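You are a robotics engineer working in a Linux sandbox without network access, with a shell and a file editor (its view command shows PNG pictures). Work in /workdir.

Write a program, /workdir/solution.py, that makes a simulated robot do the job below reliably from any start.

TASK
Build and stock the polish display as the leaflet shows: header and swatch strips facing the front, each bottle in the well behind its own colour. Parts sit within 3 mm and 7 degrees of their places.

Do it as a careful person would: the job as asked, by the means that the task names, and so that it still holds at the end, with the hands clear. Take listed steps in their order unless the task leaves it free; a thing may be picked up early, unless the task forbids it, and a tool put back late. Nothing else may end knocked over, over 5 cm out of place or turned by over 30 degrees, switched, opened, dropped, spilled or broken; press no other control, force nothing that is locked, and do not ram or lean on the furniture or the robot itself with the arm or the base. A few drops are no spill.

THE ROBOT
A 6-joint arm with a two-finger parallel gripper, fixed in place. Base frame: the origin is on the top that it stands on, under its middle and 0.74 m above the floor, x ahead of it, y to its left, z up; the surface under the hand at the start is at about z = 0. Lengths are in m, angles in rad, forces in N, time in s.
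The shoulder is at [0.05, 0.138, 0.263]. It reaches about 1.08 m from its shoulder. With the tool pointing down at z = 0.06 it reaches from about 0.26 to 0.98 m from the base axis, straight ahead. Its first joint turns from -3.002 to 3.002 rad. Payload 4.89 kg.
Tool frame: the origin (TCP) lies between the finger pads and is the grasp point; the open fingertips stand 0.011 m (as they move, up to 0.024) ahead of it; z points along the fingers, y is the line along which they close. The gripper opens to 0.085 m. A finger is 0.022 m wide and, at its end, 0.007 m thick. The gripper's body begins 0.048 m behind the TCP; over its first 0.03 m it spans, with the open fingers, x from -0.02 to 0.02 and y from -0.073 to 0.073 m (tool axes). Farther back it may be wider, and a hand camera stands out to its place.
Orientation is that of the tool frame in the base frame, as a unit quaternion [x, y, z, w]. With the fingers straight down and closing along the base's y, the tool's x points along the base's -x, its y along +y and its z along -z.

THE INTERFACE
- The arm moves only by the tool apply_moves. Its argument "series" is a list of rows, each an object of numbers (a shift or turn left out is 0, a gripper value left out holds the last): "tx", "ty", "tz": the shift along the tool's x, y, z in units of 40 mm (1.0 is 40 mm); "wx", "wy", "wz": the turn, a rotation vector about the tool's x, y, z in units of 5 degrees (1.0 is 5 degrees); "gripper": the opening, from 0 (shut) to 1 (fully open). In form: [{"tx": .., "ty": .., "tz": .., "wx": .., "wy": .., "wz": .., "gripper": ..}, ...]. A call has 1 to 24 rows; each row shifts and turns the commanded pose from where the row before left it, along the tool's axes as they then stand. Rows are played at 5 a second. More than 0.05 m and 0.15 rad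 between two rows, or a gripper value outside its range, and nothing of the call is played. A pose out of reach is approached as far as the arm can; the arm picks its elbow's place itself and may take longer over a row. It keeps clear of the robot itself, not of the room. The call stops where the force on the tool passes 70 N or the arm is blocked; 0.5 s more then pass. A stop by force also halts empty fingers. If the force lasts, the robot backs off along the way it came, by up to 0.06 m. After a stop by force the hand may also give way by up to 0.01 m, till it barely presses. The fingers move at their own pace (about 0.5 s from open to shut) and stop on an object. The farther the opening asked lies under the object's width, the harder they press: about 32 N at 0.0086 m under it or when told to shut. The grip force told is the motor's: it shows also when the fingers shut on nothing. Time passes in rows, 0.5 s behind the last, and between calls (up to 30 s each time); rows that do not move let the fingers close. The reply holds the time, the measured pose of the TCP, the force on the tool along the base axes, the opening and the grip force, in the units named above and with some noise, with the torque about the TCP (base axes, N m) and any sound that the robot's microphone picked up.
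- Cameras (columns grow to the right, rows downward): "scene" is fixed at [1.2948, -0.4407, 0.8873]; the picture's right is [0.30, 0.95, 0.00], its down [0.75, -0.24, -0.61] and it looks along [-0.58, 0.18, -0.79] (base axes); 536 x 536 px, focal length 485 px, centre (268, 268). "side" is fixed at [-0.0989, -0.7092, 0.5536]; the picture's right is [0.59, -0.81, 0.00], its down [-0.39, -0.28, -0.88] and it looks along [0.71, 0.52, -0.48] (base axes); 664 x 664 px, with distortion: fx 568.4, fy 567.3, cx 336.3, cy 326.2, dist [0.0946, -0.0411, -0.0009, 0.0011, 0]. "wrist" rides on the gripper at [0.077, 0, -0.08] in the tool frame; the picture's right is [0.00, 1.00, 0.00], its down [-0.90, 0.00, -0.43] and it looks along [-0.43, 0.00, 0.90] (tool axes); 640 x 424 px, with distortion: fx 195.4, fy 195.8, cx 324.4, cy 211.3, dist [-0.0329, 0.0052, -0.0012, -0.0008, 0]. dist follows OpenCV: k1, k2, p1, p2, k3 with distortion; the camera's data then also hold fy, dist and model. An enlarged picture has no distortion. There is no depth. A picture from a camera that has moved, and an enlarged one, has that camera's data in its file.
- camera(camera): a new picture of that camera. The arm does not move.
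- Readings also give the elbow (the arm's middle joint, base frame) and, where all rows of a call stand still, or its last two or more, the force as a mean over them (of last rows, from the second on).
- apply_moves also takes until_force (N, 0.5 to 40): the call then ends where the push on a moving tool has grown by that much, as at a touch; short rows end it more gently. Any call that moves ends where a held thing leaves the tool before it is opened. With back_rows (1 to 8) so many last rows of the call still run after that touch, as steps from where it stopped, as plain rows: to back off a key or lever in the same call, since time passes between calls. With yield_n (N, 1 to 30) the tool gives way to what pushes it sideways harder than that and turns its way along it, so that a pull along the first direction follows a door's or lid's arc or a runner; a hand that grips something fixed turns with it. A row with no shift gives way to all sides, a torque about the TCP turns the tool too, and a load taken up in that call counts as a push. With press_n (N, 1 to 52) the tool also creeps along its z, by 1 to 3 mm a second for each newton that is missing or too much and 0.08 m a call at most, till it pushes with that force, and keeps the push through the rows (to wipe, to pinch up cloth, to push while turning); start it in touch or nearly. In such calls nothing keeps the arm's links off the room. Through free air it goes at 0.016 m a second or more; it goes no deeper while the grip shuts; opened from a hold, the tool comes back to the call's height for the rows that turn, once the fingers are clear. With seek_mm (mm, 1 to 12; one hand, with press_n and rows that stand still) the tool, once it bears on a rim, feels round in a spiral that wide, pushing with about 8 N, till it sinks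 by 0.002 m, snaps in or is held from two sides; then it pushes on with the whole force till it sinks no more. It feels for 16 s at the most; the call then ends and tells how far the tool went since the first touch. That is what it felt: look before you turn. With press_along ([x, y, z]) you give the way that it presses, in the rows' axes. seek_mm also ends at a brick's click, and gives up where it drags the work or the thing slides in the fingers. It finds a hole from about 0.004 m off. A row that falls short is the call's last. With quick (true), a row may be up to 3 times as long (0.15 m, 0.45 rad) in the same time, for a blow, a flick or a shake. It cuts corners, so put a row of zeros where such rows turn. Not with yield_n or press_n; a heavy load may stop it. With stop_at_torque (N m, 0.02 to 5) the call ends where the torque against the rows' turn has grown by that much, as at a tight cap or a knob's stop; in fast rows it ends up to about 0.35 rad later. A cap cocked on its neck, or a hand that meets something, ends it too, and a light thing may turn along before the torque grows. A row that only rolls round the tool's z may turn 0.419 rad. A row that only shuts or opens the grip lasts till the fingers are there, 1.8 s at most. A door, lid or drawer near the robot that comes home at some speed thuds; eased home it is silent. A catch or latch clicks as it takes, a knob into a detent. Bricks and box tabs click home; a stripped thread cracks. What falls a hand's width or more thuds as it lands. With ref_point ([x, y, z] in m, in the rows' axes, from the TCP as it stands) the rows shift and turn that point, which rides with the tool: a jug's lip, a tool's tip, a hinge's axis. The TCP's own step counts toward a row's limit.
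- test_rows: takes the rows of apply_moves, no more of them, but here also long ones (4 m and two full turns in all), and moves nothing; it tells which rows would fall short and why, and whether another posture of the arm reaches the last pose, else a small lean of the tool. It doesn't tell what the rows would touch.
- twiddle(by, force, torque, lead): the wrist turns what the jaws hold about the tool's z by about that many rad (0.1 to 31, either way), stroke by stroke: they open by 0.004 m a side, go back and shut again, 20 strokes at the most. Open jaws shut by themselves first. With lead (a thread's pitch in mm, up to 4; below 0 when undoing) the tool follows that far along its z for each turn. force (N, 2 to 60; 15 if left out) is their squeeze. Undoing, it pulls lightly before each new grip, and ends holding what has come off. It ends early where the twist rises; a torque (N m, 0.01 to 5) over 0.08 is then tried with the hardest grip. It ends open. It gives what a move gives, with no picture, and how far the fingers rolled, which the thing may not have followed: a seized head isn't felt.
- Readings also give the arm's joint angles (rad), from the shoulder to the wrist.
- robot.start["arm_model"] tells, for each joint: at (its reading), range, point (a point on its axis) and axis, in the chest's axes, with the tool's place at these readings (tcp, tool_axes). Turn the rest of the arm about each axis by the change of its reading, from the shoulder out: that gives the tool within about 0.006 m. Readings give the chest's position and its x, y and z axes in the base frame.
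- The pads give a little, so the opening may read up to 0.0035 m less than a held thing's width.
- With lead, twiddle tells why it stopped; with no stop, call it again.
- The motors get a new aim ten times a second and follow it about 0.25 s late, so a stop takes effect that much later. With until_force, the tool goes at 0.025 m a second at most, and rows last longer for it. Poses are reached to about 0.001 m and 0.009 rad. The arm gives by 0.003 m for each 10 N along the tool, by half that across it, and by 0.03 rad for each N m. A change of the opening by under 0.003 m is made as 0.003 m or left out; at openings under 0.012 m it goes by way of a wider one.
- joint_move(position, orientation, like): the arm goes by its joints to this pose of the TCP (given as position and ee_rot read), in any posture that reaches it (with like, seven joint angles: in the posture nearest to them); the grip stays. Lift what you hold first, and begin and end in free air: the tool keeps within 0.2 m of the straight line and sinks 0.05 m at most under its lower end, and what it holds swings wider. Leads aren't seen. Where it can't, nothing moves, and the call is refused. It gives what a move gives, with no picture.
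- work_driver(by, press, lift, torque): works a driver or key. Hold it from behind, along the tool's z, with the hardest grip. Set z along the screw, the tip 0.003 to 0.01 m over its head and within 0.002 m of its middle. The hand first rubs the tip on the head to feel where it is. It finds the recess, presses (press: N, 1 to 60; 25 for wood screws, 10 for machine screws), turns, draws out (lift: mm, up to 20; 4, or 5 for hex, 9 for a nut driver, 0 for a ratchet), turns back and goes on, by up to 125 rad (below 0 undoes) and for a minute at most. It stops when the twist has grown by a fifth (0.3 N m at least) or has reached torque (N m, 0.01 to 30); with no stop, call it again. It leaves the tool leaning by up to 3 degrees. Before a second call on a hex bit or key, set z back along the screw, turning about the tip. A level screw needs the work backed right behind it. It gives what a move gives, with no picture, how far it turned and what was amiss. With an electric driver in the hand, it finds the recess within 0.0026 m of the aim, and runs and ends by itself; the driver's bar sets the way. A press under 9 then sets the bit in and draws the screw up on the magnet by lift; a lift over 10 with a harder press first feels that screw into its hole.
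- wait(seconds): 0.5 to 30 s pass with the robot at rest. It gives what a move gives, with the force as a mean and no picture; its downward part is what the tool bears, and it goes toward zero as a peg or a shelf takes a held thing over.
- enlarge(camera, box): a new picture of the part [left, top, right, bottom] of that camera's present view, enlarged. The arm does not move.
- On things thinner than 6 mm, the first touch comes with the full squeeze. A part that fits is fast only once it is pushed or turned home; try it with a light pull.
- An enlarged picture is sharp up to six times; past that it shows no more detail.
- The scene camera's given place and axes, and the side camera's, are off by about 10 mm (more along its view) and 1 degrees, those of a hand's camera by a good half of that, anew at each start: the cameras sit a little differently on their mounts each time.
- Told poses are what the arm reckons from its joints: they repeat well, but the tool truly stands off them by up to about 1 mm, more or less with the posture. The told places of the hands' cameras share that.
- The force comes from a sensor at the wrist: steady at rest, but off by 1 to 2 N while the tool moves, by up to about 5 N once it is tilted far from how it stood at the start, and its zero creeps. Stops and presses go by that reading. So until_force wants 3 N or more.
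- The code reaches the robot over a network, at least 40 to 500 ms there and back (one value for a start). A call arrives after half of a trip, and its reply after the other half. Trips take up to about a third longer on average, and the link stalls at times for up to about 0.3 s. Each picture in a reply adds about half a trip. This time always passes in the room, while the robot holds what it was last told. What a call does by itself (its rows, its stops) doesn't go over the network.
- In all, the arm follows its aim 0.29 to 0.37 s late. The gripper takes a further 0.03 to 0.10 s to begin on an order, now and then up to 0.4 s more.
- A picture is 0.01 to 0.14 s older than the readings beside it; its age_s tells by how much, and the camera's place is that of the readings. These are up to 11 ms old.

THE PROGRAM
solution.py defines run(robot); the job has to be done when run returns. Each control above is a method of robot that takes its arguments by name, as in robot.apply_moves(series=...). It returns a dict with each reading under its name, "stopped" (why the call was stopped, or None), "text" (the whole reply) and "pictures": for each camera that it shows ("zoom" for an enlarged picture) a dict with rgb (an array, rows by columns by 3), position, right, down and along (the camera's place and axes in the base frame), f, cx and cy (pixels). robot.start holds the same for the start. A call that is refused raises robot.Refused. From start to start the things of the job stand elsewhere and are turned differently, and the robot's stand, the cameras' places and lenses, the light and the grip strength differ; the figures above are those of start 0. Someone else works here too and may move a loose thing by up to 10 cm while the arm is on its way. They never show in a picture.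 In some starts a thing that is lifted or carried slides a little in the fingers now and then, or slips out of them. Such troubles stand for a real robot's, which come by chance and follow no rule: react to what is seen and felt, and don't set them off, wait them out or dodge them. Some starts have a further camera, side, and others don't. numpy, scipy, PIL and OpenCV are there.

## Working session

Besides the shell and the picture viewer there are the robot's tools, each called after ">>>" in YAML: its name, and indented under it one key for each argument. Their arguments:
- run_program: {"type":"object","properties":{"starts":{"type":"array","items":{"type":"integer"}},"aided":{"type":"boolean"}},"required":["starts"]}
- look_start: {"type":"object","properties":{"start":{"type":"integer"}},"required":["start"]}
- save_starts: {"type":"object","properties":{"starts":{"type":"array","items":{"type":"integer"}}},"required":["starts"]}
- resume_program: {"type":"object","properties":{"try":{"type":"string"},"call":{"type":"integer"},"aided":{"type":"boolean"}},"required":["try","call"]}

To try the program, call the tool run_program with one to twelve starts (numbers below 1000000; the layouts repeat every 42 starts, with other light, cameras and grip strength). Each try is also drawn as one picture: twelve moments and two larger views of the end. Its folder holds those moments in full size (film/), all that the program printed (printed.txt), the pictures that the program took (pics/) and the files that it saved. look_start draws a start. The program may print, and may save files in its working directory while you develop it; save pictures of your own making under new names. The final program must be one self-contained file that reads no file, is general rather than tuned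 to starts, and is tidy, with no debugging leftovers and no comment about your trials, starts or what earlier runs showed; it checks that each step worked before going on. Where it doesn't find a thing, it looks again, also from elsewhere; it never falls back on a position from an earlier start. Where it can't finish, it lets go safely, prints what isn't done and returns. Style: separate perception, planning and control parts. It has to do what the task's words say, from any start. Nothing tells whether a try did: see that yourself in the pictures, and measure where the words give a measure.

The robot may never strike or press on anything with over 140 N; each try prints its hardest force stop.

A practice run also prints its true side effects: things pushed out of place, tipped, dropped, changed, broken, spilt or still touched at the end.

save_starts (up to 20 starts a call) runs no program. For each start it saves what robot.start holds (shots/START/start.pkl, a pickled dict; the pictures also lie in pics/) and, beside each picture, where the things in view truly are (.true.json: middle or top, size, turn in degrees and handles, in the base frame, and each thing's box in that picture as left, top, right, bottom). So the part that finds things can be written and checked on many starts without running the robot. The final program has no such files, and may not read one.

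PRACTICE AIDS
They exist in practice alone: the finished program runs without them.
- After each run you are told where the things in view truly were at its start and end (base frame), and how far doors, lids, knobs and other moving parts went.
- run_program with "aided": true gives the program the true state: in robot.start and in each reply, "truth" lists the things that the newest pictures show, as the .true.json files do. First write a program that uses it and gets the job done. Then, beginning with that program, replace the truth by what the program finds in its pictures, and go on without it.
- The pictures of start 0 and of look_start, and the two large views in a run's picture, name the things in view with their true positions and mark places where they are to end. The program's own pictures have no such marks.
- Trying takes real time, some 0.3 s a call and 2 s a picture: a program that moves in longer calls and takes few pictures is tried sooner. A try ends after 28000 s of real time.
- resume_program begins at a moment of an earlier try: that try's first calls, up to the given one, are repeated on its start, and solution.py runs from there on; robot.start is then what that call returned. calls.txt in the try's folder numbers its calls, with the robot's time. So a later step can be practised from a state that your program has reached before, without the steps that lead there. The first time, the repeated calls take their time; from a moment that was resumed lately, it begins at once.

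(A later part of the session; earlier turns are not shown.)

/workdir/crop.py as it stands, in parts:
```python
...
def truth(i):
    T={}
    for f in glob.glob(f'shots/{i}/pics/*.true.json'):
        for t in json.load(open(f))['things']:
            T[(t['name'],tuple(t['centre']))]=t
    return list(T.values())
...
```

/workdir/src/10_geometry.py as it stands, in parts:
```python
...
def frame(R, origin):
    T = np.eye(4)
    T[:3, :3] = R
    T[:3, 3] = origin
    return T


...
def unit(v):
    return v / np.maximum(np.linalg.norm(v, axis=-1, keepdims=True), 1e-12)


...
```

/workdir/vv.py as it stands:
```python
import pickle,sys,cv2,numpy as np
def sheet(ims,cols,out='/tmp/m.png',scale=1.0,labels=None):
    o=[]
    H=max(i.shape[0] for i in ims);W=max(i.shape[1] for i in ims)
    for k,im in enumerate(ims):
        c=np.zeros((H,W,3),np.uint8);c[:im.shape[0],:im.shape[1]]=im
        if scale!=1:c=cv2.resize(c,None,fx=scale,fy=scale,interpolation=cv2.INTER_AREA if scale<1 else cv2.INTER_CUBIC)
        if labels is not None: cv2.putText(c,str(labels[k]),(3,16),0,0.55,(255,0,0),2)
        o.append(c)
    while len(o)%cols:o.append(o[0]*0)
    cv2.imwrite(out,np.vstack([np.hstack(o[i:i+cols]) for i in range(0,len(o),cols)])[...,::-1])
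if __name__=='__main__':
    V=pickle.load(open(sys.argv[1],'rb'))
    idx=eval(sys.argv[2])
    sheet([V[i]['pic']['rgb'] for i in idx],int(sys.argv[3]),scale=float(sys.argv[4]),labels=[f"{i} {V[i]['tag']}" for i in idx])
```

View /workdir/start0/pics/000_scene.png

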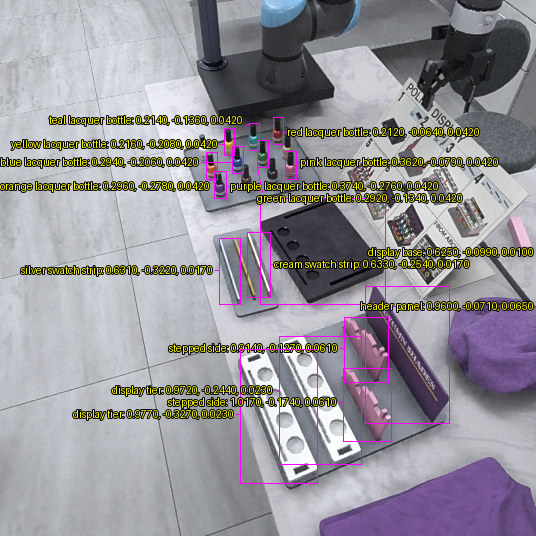

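```bash
cd /workdir; cat cal1.py; python crop.py 2>&1 | cut -c1-330 | head -45
```

```text
from fitdev import *
from vv import sheet
V=pickle.load(open('runs/007_start0/views.pkl','rb'));x0=pickle.load(open('x0.pkl','rb'))
M={k:x0[k] for k in['mx','my','mz','rx','ry','rz']}
out=[]
views=[View(v['pic']) for v in V if v['tag'] in('tier','tierq')]
def tier(x):
    E=[rim(outline(rect(-x['W']/2,x['W']/2,-x['D']/2,x['D']/2),5,6),14,0,x['c0'],x['c0'])]
    for s in(-1,1):E.append(rim(outline(rect(s*x['sx']-x['sw']/2,s*x['sx']+x['sw']/2,x['sy']-x['sl']/2,x['sy']+x['sl']/2),3),14,1,x['cw'],x['c']))
    E.append(rim(outline(rect(-x['gl']/2,x['gl']/2,x['gy']-x['gw']/2,x['gy']+x['gw']/2)),14,1,x['cw'],x['c']))
    for k in range(4):E.append(rim(circle((k-1.5)*x['wp'],x['wy'],x['wr']),14,1,x['cw'],x['c']))
    E=np.vstack(E)
    return [(P6(x,p),E,None) for p in'ab'],mount(x)
x=dict(M,ax=972,ay=-244,az=16,ayaw=3.6,bx=977,by=-327,bz=16,byaw=3.6,W=246,D=53,c0=.8,c=1.5,cw=1,sx=112,sw=9.6,sy=0,sl=25.5,gl=181.5,gy=-19,gw=5.5,wp=48,wy=7,wr=15.2)
Pz=['ax','ay','ayaw','bx','by','byaw']
x,obs,_=fit(views,tier,x,Pz,[.003,.002,.001],verbose=False)
x,obs,_=fit(views,tier,x,Pz+['az','bz','W','D','sx','sw','sy','sl','gl','gy','gw','wp','wy','wr'],[.001]*4);show(x)
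out.append(draw(views,obs,1,tier,x,1.5))
NS.clear()
views=[View(v['pic']) for v in V if v['tag'] in('side','header')]
def side(x):
    g=lambda *k:[x[i] for i in k]
    poly=[(-65,0),(65,0),(65,114),(x['h2'],114),(x['h2'],x['hz']),(x['h1'],x['hz']),(x['h1'],114),(x['p'],114),(x['p'],x['z2']),(x['t2']+x['tw']/2,x['z2']),(x['t2']+x['tw']/2,x['z2']+x['th']),(x['t2']-x['tw']/2,x['z2']+x['th']),(x['t2']-x['tw']/2,x['z2']),(x['r'],x['z2']),(x['r'],x['z1']),(x['t1']+x['tw']/2,x['z1']),(x['t1']+x['tw']/2,x['z1']+x['th']),(x['t1']-x['tw']/2,x['z1']+x['th']),(x['t1']-x['tw']/2,x['z1']),(-65,x['z1'])]
    E=plate(poly,x['T'],x['c'],3);E=E[E[:,2]>0.016]
    E[:,12]=E[:,11]>0.5
    B=np.array([box((-64,64),(-3,3),(0,49)),box((-9,64),(-3,3),(0,83)),box((-49,-27),(-3,3),(0,61)),box((7,29),(-3,3),(0,95)),box((48,53),(-3,3),(0,113)),box((60,64),(-3,3),(0,113))])
    w=x['HW']/2
    H=plate([(-x['tg'],0),(x['tg'],0),(x['tg'],x['sh']),(w,x['sh']),(w,108),(w-14,122),(14-w,122),(-w,108),(-w,x['sh']),(-x['tg'],x['sh'])],4,x['c'],4)
    H=H[(H[:,2]>0.013)&(np.abs(H[:,3]*H[:,5])<0.1)]
    P,T=outline(rect(-x['gl'],x['gl'],x['gz']-x['gh']/2,x['gz']+x['gh']/2),5);o=np.zeros(len(P))
    H=np.vstack([H,np.c_[P[:,0]/1000,o-0.002,P[:,1]/1000,T[:,0],o,T[:,1],o,o-1,o,o,o-1,o,o+1,o,o]])
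    return [(P6(x,'a'),E,B),(P6(x,'b'),E,B),(P6(x,'h'),H,np.array([box((-124,124),(-1,1),(0,115))]))],mount(x)
x=dict(M,ax=914,ay=-127,az=4,ayaw=3.6,bx=1017,by=-174,bz=4,byaw=3.6,hx=960,hy=-71,hyaw=3.6,h1=54,h2=59.5,p=47.5,z2=84,z1=50,t2=18,t1=-38,tw=24,th=12,r=-10.5,T=8,c=0.6,HW=250,tg=107,sh=14,gl=110,gz=82,gh=4)
x['hz']=4;x['hsz']=94
_s=side
def side2(x):
    b,m=_s(dict(x,hz=x['hsz']));b[2]=(P6(x,'h'),)+b[2][1:];return b,m
Pz=['ax','ay','ayaw','bx','by','byaw','hx','hy','hyaw']
x,obs,_=fit(views,side2,x,Pz,[.003,.002,.001],verbose=False)
x.update(aroll=0,broll=0,hroll=0)
x,obs,_=fit(views,side2,x,Pz+['az','bz','hz','aroll','broll','hroll','h1','h2','hsz','p','z1','z2','t1','t2','tw','th','r','T','HW','sh','gl','gz','gh'],[.001]*4);show(x)
out.append(draw(views,obs,6,side2,x,1.5))
sheet(out,2)
0 16 [('base', [0.625, -0.099], 8.0), ('stepped', [0.914, -0.127], 4.0), ('tier', [0.977, -0.327], 4.0), ('stepped', [1.017, -0.174], 4.0), ('tier', [0.972, -0.244], 4.0), ('header', [0.96, -0.071], 4.0), ('cream', [0.633, -0.254], -1.0), ('silver', [0.631, -0.322], -1.0)]
1 16 [('base', [0.573, -0.257], -1.0), ('stepped', [0.882, -0.258], -3.0), ('tier', [0.941, -0.481], 12.0), ('stepped', [0.978, -0.317], -3.0), ('tier', [0.924, -0.381], -3.0), ('header', [0.935, -0.209], -3.0), ('cream', [0.573, -0.41], 4.0), ('silver', [0.578, -0.478], 4.0)]
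2 16 [('base', [0.652, -0.196], 2.0), ('stepped', [0.908, -0.219], 5.0), ('tier', [0.975, -0.417], 5.0), ('stepped', [1.012, -0.264], 5.0), ('tier', [0.968, -0.335], 5.0), ('header', [0.953, -0.162], 5.0), ('cream', [0.654, -0.353], 1.0), ('silver', [0.656, -0.421], 1.0)]
4 16 [('base', [0.623, -0.196], -3.0), ('stepped', [0.915, -0.219], -3.0), ('tier', [0.956, -0.424], -3.0), ('stepped', [1.012, -0.276], -3.0), ('tier', [0.926, -0.331], -7.0), ('header', [0.967, -0.168], -3.0), ('cream', [0.617, -0.35], -8.0), ('silver', [0.607, -0.417], -8.0)]
5 16 [('base', [0.629, -0.175], -2.0), ('stepped', [0.9, -0.158], -7.0), ('tier', [0.929, -0.376], -1.0), ('stepped', [0.992, -0.224], -7.0), ('tier', [0.934, -0.284], -7.0), ('header', [0.956, -0.112], -7.0), ('cream', [0.64, -0.309], 0.0), ('silver', [0.64, -0.377], 0.0)]
6 16 [('base', [0.65, -0.201], -4.0), ('stepped', [0.898, -0.213], 6.0), ('tier', [0.97, -0.409], 6.0), ('stepped', [1.003, -0.254], 6.0), ('tier', [0.96, -0.326], 6.0), ('header', [0.942, -0.154], 6.0), ('cream', [0.589, -0.359], 1.0), ('silver', [0.59, -0.427], 1.0)]
7 16 [('base', [0.693, -0.161], 8.0), ('stepped', [0.937, -0.17], 4.0), ('tier', [1.002, -0.369], 4.0), ('stepped', [1.041, -0.216], 4.0), ('tier', [0.996, -0.286], 4.0), ('header', [0.983, -0.114], 4.0), ('cream', [0.69, -0.309], 0.0), ('silver', [0.69, -0.377], 0.0)]
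8 16 [('base', [0.57, -0.17], 2.0), ('stepped', [0.83, -0.159], 8.0), ('tier', [0.908, -0.353], 8.0), ('stepped', [0.937, -0.198], 8.0), ('tier', [0.897, -0.271], 8.0), ('header', [0.872, -0.1], 8.0), ('cream', [0.604, -0.305], -1.0), ('silver', [0.603, -0.373], -1.0)]
9 16 [('base', [0.567, -0.26], -173.0), ('stepped', [0.874, -0.254], 1.0), ('tier', [0.927, -0.457], 1.0), ('stepped', [0.974, -0.306], 1.0), ('tier', [0.925, -0.374], 1.0), ('header', [0.923, -0.201], 1.0), ('cream', [0.567, -0.411], 3.0), ('silver', [0.57, -0.479], 3.0)]
10 16 [('base', [0.636, -0.26], -5.0), ('stepped', [0.897, -0.263], -6.0), ('tier', [0.927, -0.47], -6.0), ('stepped', [0.991, -0.325], -6.0), ('tier', [0.935, -0.387], -6.0), ('header', [0.952, -0.215], -6.0), ('cream', [0.642, -0.409], 4.0), ('silver', [0.647, -0.477], 4.0)]
11 16 [('base', [0.612, -0.155], -2.0), ('stepped', [0.845, -0.164], 4.0), ('tier', [0.909, -0.363], 4.0), ('stepped', [0.949, -0.21], 4.0), ('tier', [0.903, -0.28], 4.0), ('header', [0.891, -0.107], 4.0), ('cream', [0.599, -0.303], 6.0), ('silver', [0.606, -0.37], 6.0)]
12 16 [('base', [0.563, -0.276], 0.0), ('stepped', [0.827, -0.25], 0.0), ('tier', [0.864, -0.48], 6.0), ('stepped', [0.928, -0.303], 0.0), ('tier', [0.878, -0.37], 0.0), ('header', [0.877, -0.197], 0.0), ('cream', [0.59, -0.409], 0.0), ('silver', [0.59, -0.477], 0.0)]
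13 16 [('base', [0.639, -0.217], 6.0), ('stepped', [0.9, -0.209], 2.0), ('tier', [0.956, -0.41], 2.0), ('stepped', [1.002, -0.259], 2.0), ('tier', [0.923, -0.343], 2.0), ('header', [0.949, -0.155], 2.0), ('cream', [0.64, -0.359], 0.0), ('silver', [0.64, -0.427], 0.0)]
14 16 [('base', [0.664, -0.213], -6.0), ('stepped', [0.931, -0.22], 6.0), ('tier', [1.002, -0.417], 6.0), ('stepped', [1.036, -0.262], 6.0), ('tier', [0.993, -0.334], 6.0), ('header', [0.976, -0.162], 6.0), ('cream', [0.684, -0.361], -1.0), ('silver', [0.683, -0.429], -1.0)]
15 16 [('base', [0.493, -0.249], -4.0), ('stepped', [0.735, -0.263], 7.0), ('tier', [0.81, -0.458], 7.0), ('stepped', [0.841, -0.303], 7.0), ('tier', [0.8, -0.376], 7.0), ('header', [0.778, -0.204], 7.0), ('cream', [0.495, -0.404], -1.0), ('silver', [0.494, -0.472], -1.0)]
16 16 [('base', [0.613, -0.247], 8.0), ('stepped', [0.862, -0.251], -2.0), ('tier', [0.831, -0.449], -3.0), ('stepped', [0.96, -0.308], -2.0), ('tier', [0.907, -0.373], -2.0), ('header', [0.915, -0.2], -2.0), ('cream', [0.609, -0.409], -1.0), ('silver', [0.608, -0.477], -1.0)]
17 16 [('base', [0.502, 0.149], 47.0), ('stepped', [0.732, 0.371], 45.0), ('tier', [0.91, 0.262], 45.0), ('stepped', [0.84, 0.404], 45.0), ('tier', [0.852, 0.321], 45.0), ('header', [0.73, 0.444], 45.0), ('cream', [0.645, 0.079], 46.0), ('silver', [0.694, 0.032], 46.0)]
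18 16 [('base', [0.584, -0.249], 4.0), ('stepped', [0.876, -0.254], 0.0), ('tier', [0.926, -0.457], 0.0), ('stepped', [0.976, -0.307], 0.0), ('tier', [0.926, -0.374], 0.0), ('header', [0.926, -0.201], 0.0), ('cream', [0.598, -0.406], -2.0), ('silver', [0.596, -0.474], -2.0)]
19 16 [('base', [0.521, 0.159], 55.0), ('stepped', [0.722, 0.347], 52.0), ('tier', [0.913, 0.263], 52.0), ('stepped', [0.825, 0.394], 52.0), ('tier', [0.848, 0.313], 52.0), ('header', [0.711, 0.419], 52.0), ('cream', [0.636, 0.058], 45.0), ('silver', [0.684, 0.009], 45.0)]
20 16 [('base', [0.58, -0.228], 0.0), ('stepped', [0.871, -0.204], -1.0), ('tier', [0.918, -0.408], -1.0), ('stepped', [0.97, -0.258], -1.0), ('tier', [0.867, -0.321], 177.0), ('header', [0.922, -0.152], -1.0), ('cream', [0.59, -0.359], 0.0), ('silver', [0.59, -0.427], 0.0)]
21 16 [('base', [0.616, -0.195], 5.0), ('stepped', [0.908, -0.2], 0.0), ('tier', [0.914, -0.428], -175.0), ('stepped', [1.008, -0.253], 0.0), ('tier', [0.958, -0.32], 0.0), ('header', [0.958, -0.147], 0.0), ('cream', [0.653, -0.356], -1.0), ('silver', [0.652, -0.424], -1.0)]
22 16 [('base', [0.62, -0.241], 2.0), ('stepped', [0.85, -0.25], 1.0), ('tier', [0.827, -0.479], 16.0), ('stepped', [0.951, -0.301], 1.0), ('tier', [0.903, -0.369], 1.0), ('header', [0.899, -0.196], 1.0), ('cream', [0.595, -0.394], -6.0), ('silver', [0.588, -0.461], -6.0)]
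23 16 [('base', [0.606, -0.179], -1.0), ('stepped', [0.868, -0.2], -2.0), ('tier', [0.911, -0.404], -2.0), ('stepped', [0.966, -0.256], -2.0), ('tier', [0.914, -0.321], -2.0), ('header', [0.92, -0.149], -2.0), ('cream', [0.589, -0.349], 5.0), ('silver', [0.594, -0.417], 5.0)]
24 16 [('base', [0.565, -0.201], 8.0), ('stepped', [0.865, -0.202], -5.0), ('tier', [0.896, -0.409], -5.0), ('stepped', [0.96, -0.264], -5.0), ('tier', [0.903, -0.326], -5.0), ('header', [0.92, -0.154], -5.0), ('cream', [0.59, -0.359], 0.0), ('silver', [0.59, -0.427], 0.0)]
25 16 [('base', [0.553, -0.24], -4.0), ('stepped', [0.826, -0.261], 4.0), ('tier', [0.85, -0.474], 2.0), ('stepped', [0.93, -0.306], 4.0), ('tier', [0.885, -0.377], 4.0), ('header', [0.872, -0.204], 4.0), ('cream', [0.552, -0.399], -10.0), ('silver', [0.541, -0.466], -10.0)]
26 16 [('base', [0.611, -0.262], -5.0), ('stepped', [0.888, -0.267], 0.0), ('tier', [0.939, -0.47], 0.0), ('stepped', [0.988, -0.319], 0.0), ('tier', [0.938, -0.387], 0.0), ('header', [0.937, -0.214], 0.0), ('cream', [0.59, -0.409], 0.0), ('silver', [0.59, -0.477], 0.0)]
27 16 [('base', [0.588, -0.237], 1.0), ('stepped', [0.843, -0.267], 7.0), ('tier', [0.918, -0.462], 7.0), ('stepped', [0.949, -0.307], 7.0), ('tier', [0.908, -0.379], 7.0), ('header', [0.885, -0.208], 7.0), ('cream', [0.567, -0.395], 0.0), ('silver', [0.567, -0.463], 0.0)]
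28 16 [('base', [0.603, -0.167], -2.0), ('stepped', [0.868, -0.171], 1.0), ('tier', [0.987, -0.382], -178.0), ('stepped', [0.969, -0.223], 1.0), ('tier', [0.92, -0.291], 1.0), ('header', [0.918, -0.118], 1.0), ('cream', [0.64, -0.309], 0.0), ('silver', [0.64, -0.377], 0.0)]
29 16 [('base', [0.636, -0.198], -175.0), ('stepped', [0.921, -0.206], -5.0), ('tier', [0.983, -0.426], 174.0), ('stepped', [1.015, -0.268], -5.0), ('tier', [0.98, -0.323], 175.0), ('header', [0.975, -0.158], -5.0), ('cream', [0.633, -0.353], 1.0), ('silver', [0.635, -0.421], 1.0)]
30 16 [('base', [0.62, -0.146], -3.0), ('stepped', [0.861, -0.163], -3.0), ('tier', [0.9, -0.368], -3.0), ('stepped', [0.958, -0.221], -3.0), ('tier', [0.956, -0.291], -176.0), ('header', [0.913, -0.113], -3.0), ('cream', [0.569, -0.286], -1.0), ('silver', [0.567, -0.354], -1.0)]
31 16 [('base', [0.6, -0.251], 9.0), ('stepped', [0.874, -0.25], 0.0), ('tier', [0.838, -0.468], 14.0), ('stepped', [0.974, -0.303], 0.0), ('tier', [0.924, -0.37], 0.0), ('header', [0.924, -0.197], 0.0), ('cream', [0.59, -0.409], 0.0), ('silver', [0.59, -0.477], 0.0)]
32 16 [('base', [0.571, -0.243], 1.0), ('stepped', [0.863, -0.25], -8.0), ('tier', [0.882, -0.459], -8.0), ('stepped', [0.954, -0.318], -8.0), ('tier', [0.919, -0.375], 163.0), ('header', [0.92, -0.205], -8.0), ('cream', [0.574, -0.411], -7.0), ('silver', [0.566, -0.478], -7.0)]
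33 16 [('base', [0.691, -0.271], -180.0), ('stepped', [0.929, -0.268], -2.0), ('tier', [0.97, -0.473], -2.0), ('stepped', [1.026, -0.325], -2.0), ('tier', [0.974, -0.39], -2.0), ('header', [0.981, -0.217], -2.0), ('cream', [0.64, -0.408], 1.0), ('silver', [0.642, -0.476], 1.0)]
34 16 [('base', [0.574, -0.26], -1.0), ('stepped', [0.831, -0.257], 11.0), ('tier', [0.92, -0.446], 11.0), ('stepped', [0.94, -0.289], 11.0), ('tier', [0.904, -0.365], 11.0), ('header', [0.87, -0.195], 11.0), ('cream', [0.593, -0.409], -4.0), ('silver', [0.588, -0.477], -4.0)]
35 16 [('base', [0.559, -0.257], 2.0), ('stepped', [0.873, -0.256], -7.0), ('tier', [0.902, -0.478], -16.0), ('stepped', [0.966, -0.32], -7.0), ('tier', [0.909, -0.381], -7.0), ('header', [0.929, -0.209], -7.0), ('cream', [0.544, -0.404], 4.0), ('silver', [0.549, -0.471], 4.0)]
36 16 [('base', [0.581, -0.252], 9.0), ('stepped', [0.843, -0.255], -4.0), ('tier', [0.88, -0.46], -4.0), ('stepped', [0.94, -0.314], -4.0), ('tier', [0.885, -0.378], -4.0), ('header', [0.897, -0.205], -4.0), ('cream', [0.605, -0.407], -1.0), ('silver', [0.604, -0.475], -1.0)]
37 16 [('base', [0.679, -0.26], 8.0), ('stepped', [0.926, -0.251], 1.0), ('tier', [0.981, -0.476], 9.0), ('stepped', [1.027, -0.303], 1.0), ('tier', [0.977, -0.371], 1.0), ('header', [0.976, -0.198], 1.0), ('cream', [0.64, -0.409], 0.0), ('silver', [0.64, -0.477], 0.0)]
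38 16 [('base', [0.643, -0.244], 7.0), ('stepped', [0.908, -0.261], 7.0), ('tier', [0.959, -0.469], 178.0), ('stepped', [1.013, -0.301], 7.0), ('tier', [0.972, -0.374], 7.0), ('header', [0.951, -0.202], 7.0), ('cream', [0.642, -0.41], -9.0), ('silver', [0.631, -0.478], -9.0)]
39 16 [('base', [0.572, -0.256], -1.0), ('stepped', [0.838, -0.249], 6.0), ('tier', [0.918, -0.451], -179.0), ('stepped', [0.943, -0.291], 6.0), ('tier', [0.901, -0.363], 6.0), ('header', [0.882, -0.191], 6.0), ('cream', [0.6, -0.401], 0.0), ('silver', [0.6, -0.469], 0.0)]
```

```bash
cd /workdir; cat > /tmp/ik.py <<'E'
import pickle,numpy as np,cv2,glob
from scipy.spatial.transform import Rotation
exec(open('/workdir/src/10_geometry.py').read())
s=pickle.load(open('shots/0/start.pkl','rb'))
print(s['arm_model']); print([k for k in s])
def ik(T):
    z=T[:3,2];w2=T[:3,3]-0.242*z-[0.06,0,0.263]
    rho=np.hypot(*w2[:2]);q1=np.arctan2(w2[1],w2[0])-np.arcsin(0.134/rho)
    u=np.array([np.cos(q1),np.sin(q1),0]);e=np.cross(Z,u)
    a=unit(np.cross(z,e));w1=w2-0.1*a
    r,h=w1@u,w1[2];d=np.hypot(r,h)
    q3=np.arccos((d*d-0.425**2-0.392**2)/(2*0.425*0.392))
    q2=np.arctan2(r,h)-np.arctan2(0.392*np.sin(q3),0.425+0.392*np.cos(q3))
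    q4=q2+q3+np.arctan2(a[2],a@u);q5=np.arccos(z@e)
    q6=np.arctan2(a@T[:3,1],-a@T[:3,0])
    return np.array([q1,q2,q3,q4,q5,q6])
V=pickle.load(open('runs/007_start0/views.pkl','rb'))
for v in V[::7]:
    st=v['st'];T=frame(Rotation.from_quat(st['ee_rot']).as_matrix(),st['position'])
    print(np.round(ik(T),3),np.delete(st['joint angles'],2))
import sys;sys.path.insert(0,'/workdir')
from crop import truth
import os
o=[]
for i in range(42):
    if os.path.exists(f'shots/{i}'):
        b=[t for t in truth(i) if 'bottle' in t['name']]
        t=min(b,key=lambda t:np.hypot(t['centre'][0]-.06,t['centre'][1]))
        p=[x for x in b if 'pink' in x['name']][0]
        dm=min(np.hypot(*(np.array(p['centre'])-x['centre'])[:2]) for x in b if x is not p)
        o.append(f"{i}:{t['name'][:3]}{t['centre'][:2]} r={np.hypot(t['centre'][0]-.06,t['centre'][1]):.3f} pinkgap={dm:.3f} z={p['foot_top_z'][0]}")
print('\n'.join(o))
E
python /tmp/ik.py
```

```text
{'at': [0.06981, 0.14137, 0.0, 1.75057, 1.89124, 1.57149, 0.06894], 'range': [[-2.96706, 2.96706], [-1.65806, 1.95477], [0.0, 0.0], [0.03491, 2.86234], [-1.15192, 4.76475], [-2.96706, 2.96706], [-3.05433, 3.05433]], 'point': [[0.06, 0.0, 0.0], [0.0504, 0.1377, 0.0], [0.0504, 0.1377, 0.0], [0.1192, 0.0112, 0.4208], [0.4903, 0.0371, 0.2971], [0.4814, 0.1638, 0.2971], [0.5811, 0.1707, 0.197]], 'axis': [[0.0, 0.0, 1.0], [-0.0698, 0.9976, 0.0], [0.0, 0.0, 0.0], [-0.0698, 0.9976, 0.0], [0.0698, -0.9976, 0.0], [-0.9976, -0.0698, 0.0006], [-0.0005, -0.0008, -1.0]], 'slides': [False, False, False, False, False, False, False], 'tcp': [0.5811, 0.1706, 0.055], 'tool_axes': [[-1.0, -0.0009, 0.0005], [-0.0009, 1.0, -0.0008], [-0.0005, -0.0008, -1.0]]}
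['stopped', 'text', 'time_s', 'position', 'ee_rot', 'ft_force', 'ft_torque', 'finger_gap', 'grasp_force', 'joint angles', 'elbow', 'chest position', 'chest axes', 'pictures', 'arm_model']
[-0.347  0.443  1.589  2.03   1.567 -0.481] [-0.347  0.443  1.59   2.032  1.567 -0.482]
[-0.518  0.35   1.726  2.076  1.569  0.879] [-0.518  0.351  1.724  2.075  1.567  0.878]
[-0.518  0.459  1.808  2.268  1.567  0.884] [-0.518  0.459  1.808  2.267  1.567  0.883]
[-0.49   0.126  2.017  2.142  1.574  2.51 ] [-0.49   0.126  2.018  2.143  1.574  2.508]
[-0.344  0.441  1.562  1.699  1.73   2.678] [-0.344  0.442  1.562  1.698  1.731  2.677]
[-0.437  0.483  1.873  2.642  2.117  1.061] [-0.436  0.483  1.873  2.642  2.117  1.059]
[-0.72   0.793  1.516  2.766  1.149  2.454] [-0.721  0.792  1.517  2.766  1.148  2.454]
[-0.82   1.091  0.68   1.669  0.977  2.123] [-0.82   1.091  0.681  1.67   0.976  2.122]
[-0.697  0.844  1.014  1.606  0.916  2.179] [-0.698  0.843  1.016  1.607  0.915  2.178]
[-0.709  1.315  0.103  1.028  0.842  1.013] [-0.709  1.311  0.11   1.031  0.841  1.012]
[-0.659  0.024  2.012  1.531  1.932  2.573] [-0.66   0.024  2.011  1.531  1.932  2.573]
0:red[0.212, -0.064] r=0.165 pinkgap=0.089 z=0.004
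1:red[0.173, -0.24] r=0.265 pinkgap=0.106 z=0.004
2:red[0.207, -0.168] r=0.223 pinkgap=0.122 z=0.004
4:red[0.201, -0.166] r=0.218 pinkgap=0.111 z=0.004
5:red[0.248, -0.123] r=0.225 pinkgap=0.106 z=0.004
6:red[0.211, -0.178] r=0.233 pinkgap=0.106 z=0.004
7:red[0.266, -0.114] r=0.235 pinkgap=0.105 z=0.004
8:red[0.192, -0.118] r=0.177 pinkgap=0.107 z=0.004
9:red[0.189, -0.226] r=0.260 pinkgap=0.124 z=0.004
10:red[0.23, -0.229] r=0.285 pinkgap=0.106 z=0.004
11:red[0.177, -0.136] r=0.179 pinkgap=0.086 z=0.004
12:red[0.168, -0.244] r=0.267 pinkgap=0.106 z=0.004
13:red[0.254, -0.163] r=0.253 pinkgap=0.105 z=0.004
14:red[0.294, -0.183] r=0.297 pinkgap=0.106 z=0.004
15:red[0.106, -0.242] r=0.246 pinkgap=0.106 z=0.004
16:red[0.19, -0.239] r=0.272 pinkgap=0.126 z=0.004
17:red[0.219, -0.119] r=0.199 pinkgap=0.105 z=0.004
18:red[0.206, -0.234] r=0.276 pinkgap=0.107 z=0.004
19:red[0.215, -0.126] r=0.200 pinkgap=0.121 z=0.004
20:red[0.211, -0.166] r=0.224 pinkgap=0.106 z=0.004
21:red[0.219, -0.169] r=0.232 pinkgap=0.097 z=0.004
22:red[0.205, -0.23] r=0.272 pinkgap=0.106 z=0.004
23:red[0.214, -0.178] r=0.235 pinkgap=0.124 z=0.004
24:red[0.174, -0.17] r=0.205 pinkgap=0.097 z=0.004
25:red[0.188, -0.235] r=0.268 pinkgap=0.105 z=0.004
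26:red[0.179, -0.241] r=0.269 pinkgap=0.106 z=0.004
27:red[0.17, -0.238] r=0.262 pinkgap=0.106 z=0.004
28:red[0.22, -0.127] r=0.204 pinkgap=0.106 z=0.004
29:red[0.234, -0.182] r=0.252 pinkgap=0.106 z=0.004
30:red[0.179, -0.137] r=0.181 pinkgap=0.107 z=0.004
31:red[0.208, -0.225] r=0.269 pinkgap=0.106 z=0.004
32:red[0.179, -0.232] r=0.261 pinkgap=0.098 z=0.004
33:red[0.224, -0.225] r=0.278 pinkgap=0.110 z=0.004
34:red[0.178, -0.228] r=0.257 pinkgap=0.106 z=0.004
35:red[0.184, -0.22] r=0.253 pinkgap=0.122 z=0.004
36:red[0.164, -0.232] r=0.254 pinkgap=0.106 z=0.004
37:red[0.279, -0.22] r=0.310 pinkgap=0.082 z=0.004
38:red[0.236, -0.213] r=0.276 pinkgap=0.103 z=0.004
39:red[0.192, -0.22] r=0.257 pinkgap=0.106 z=0.004
```

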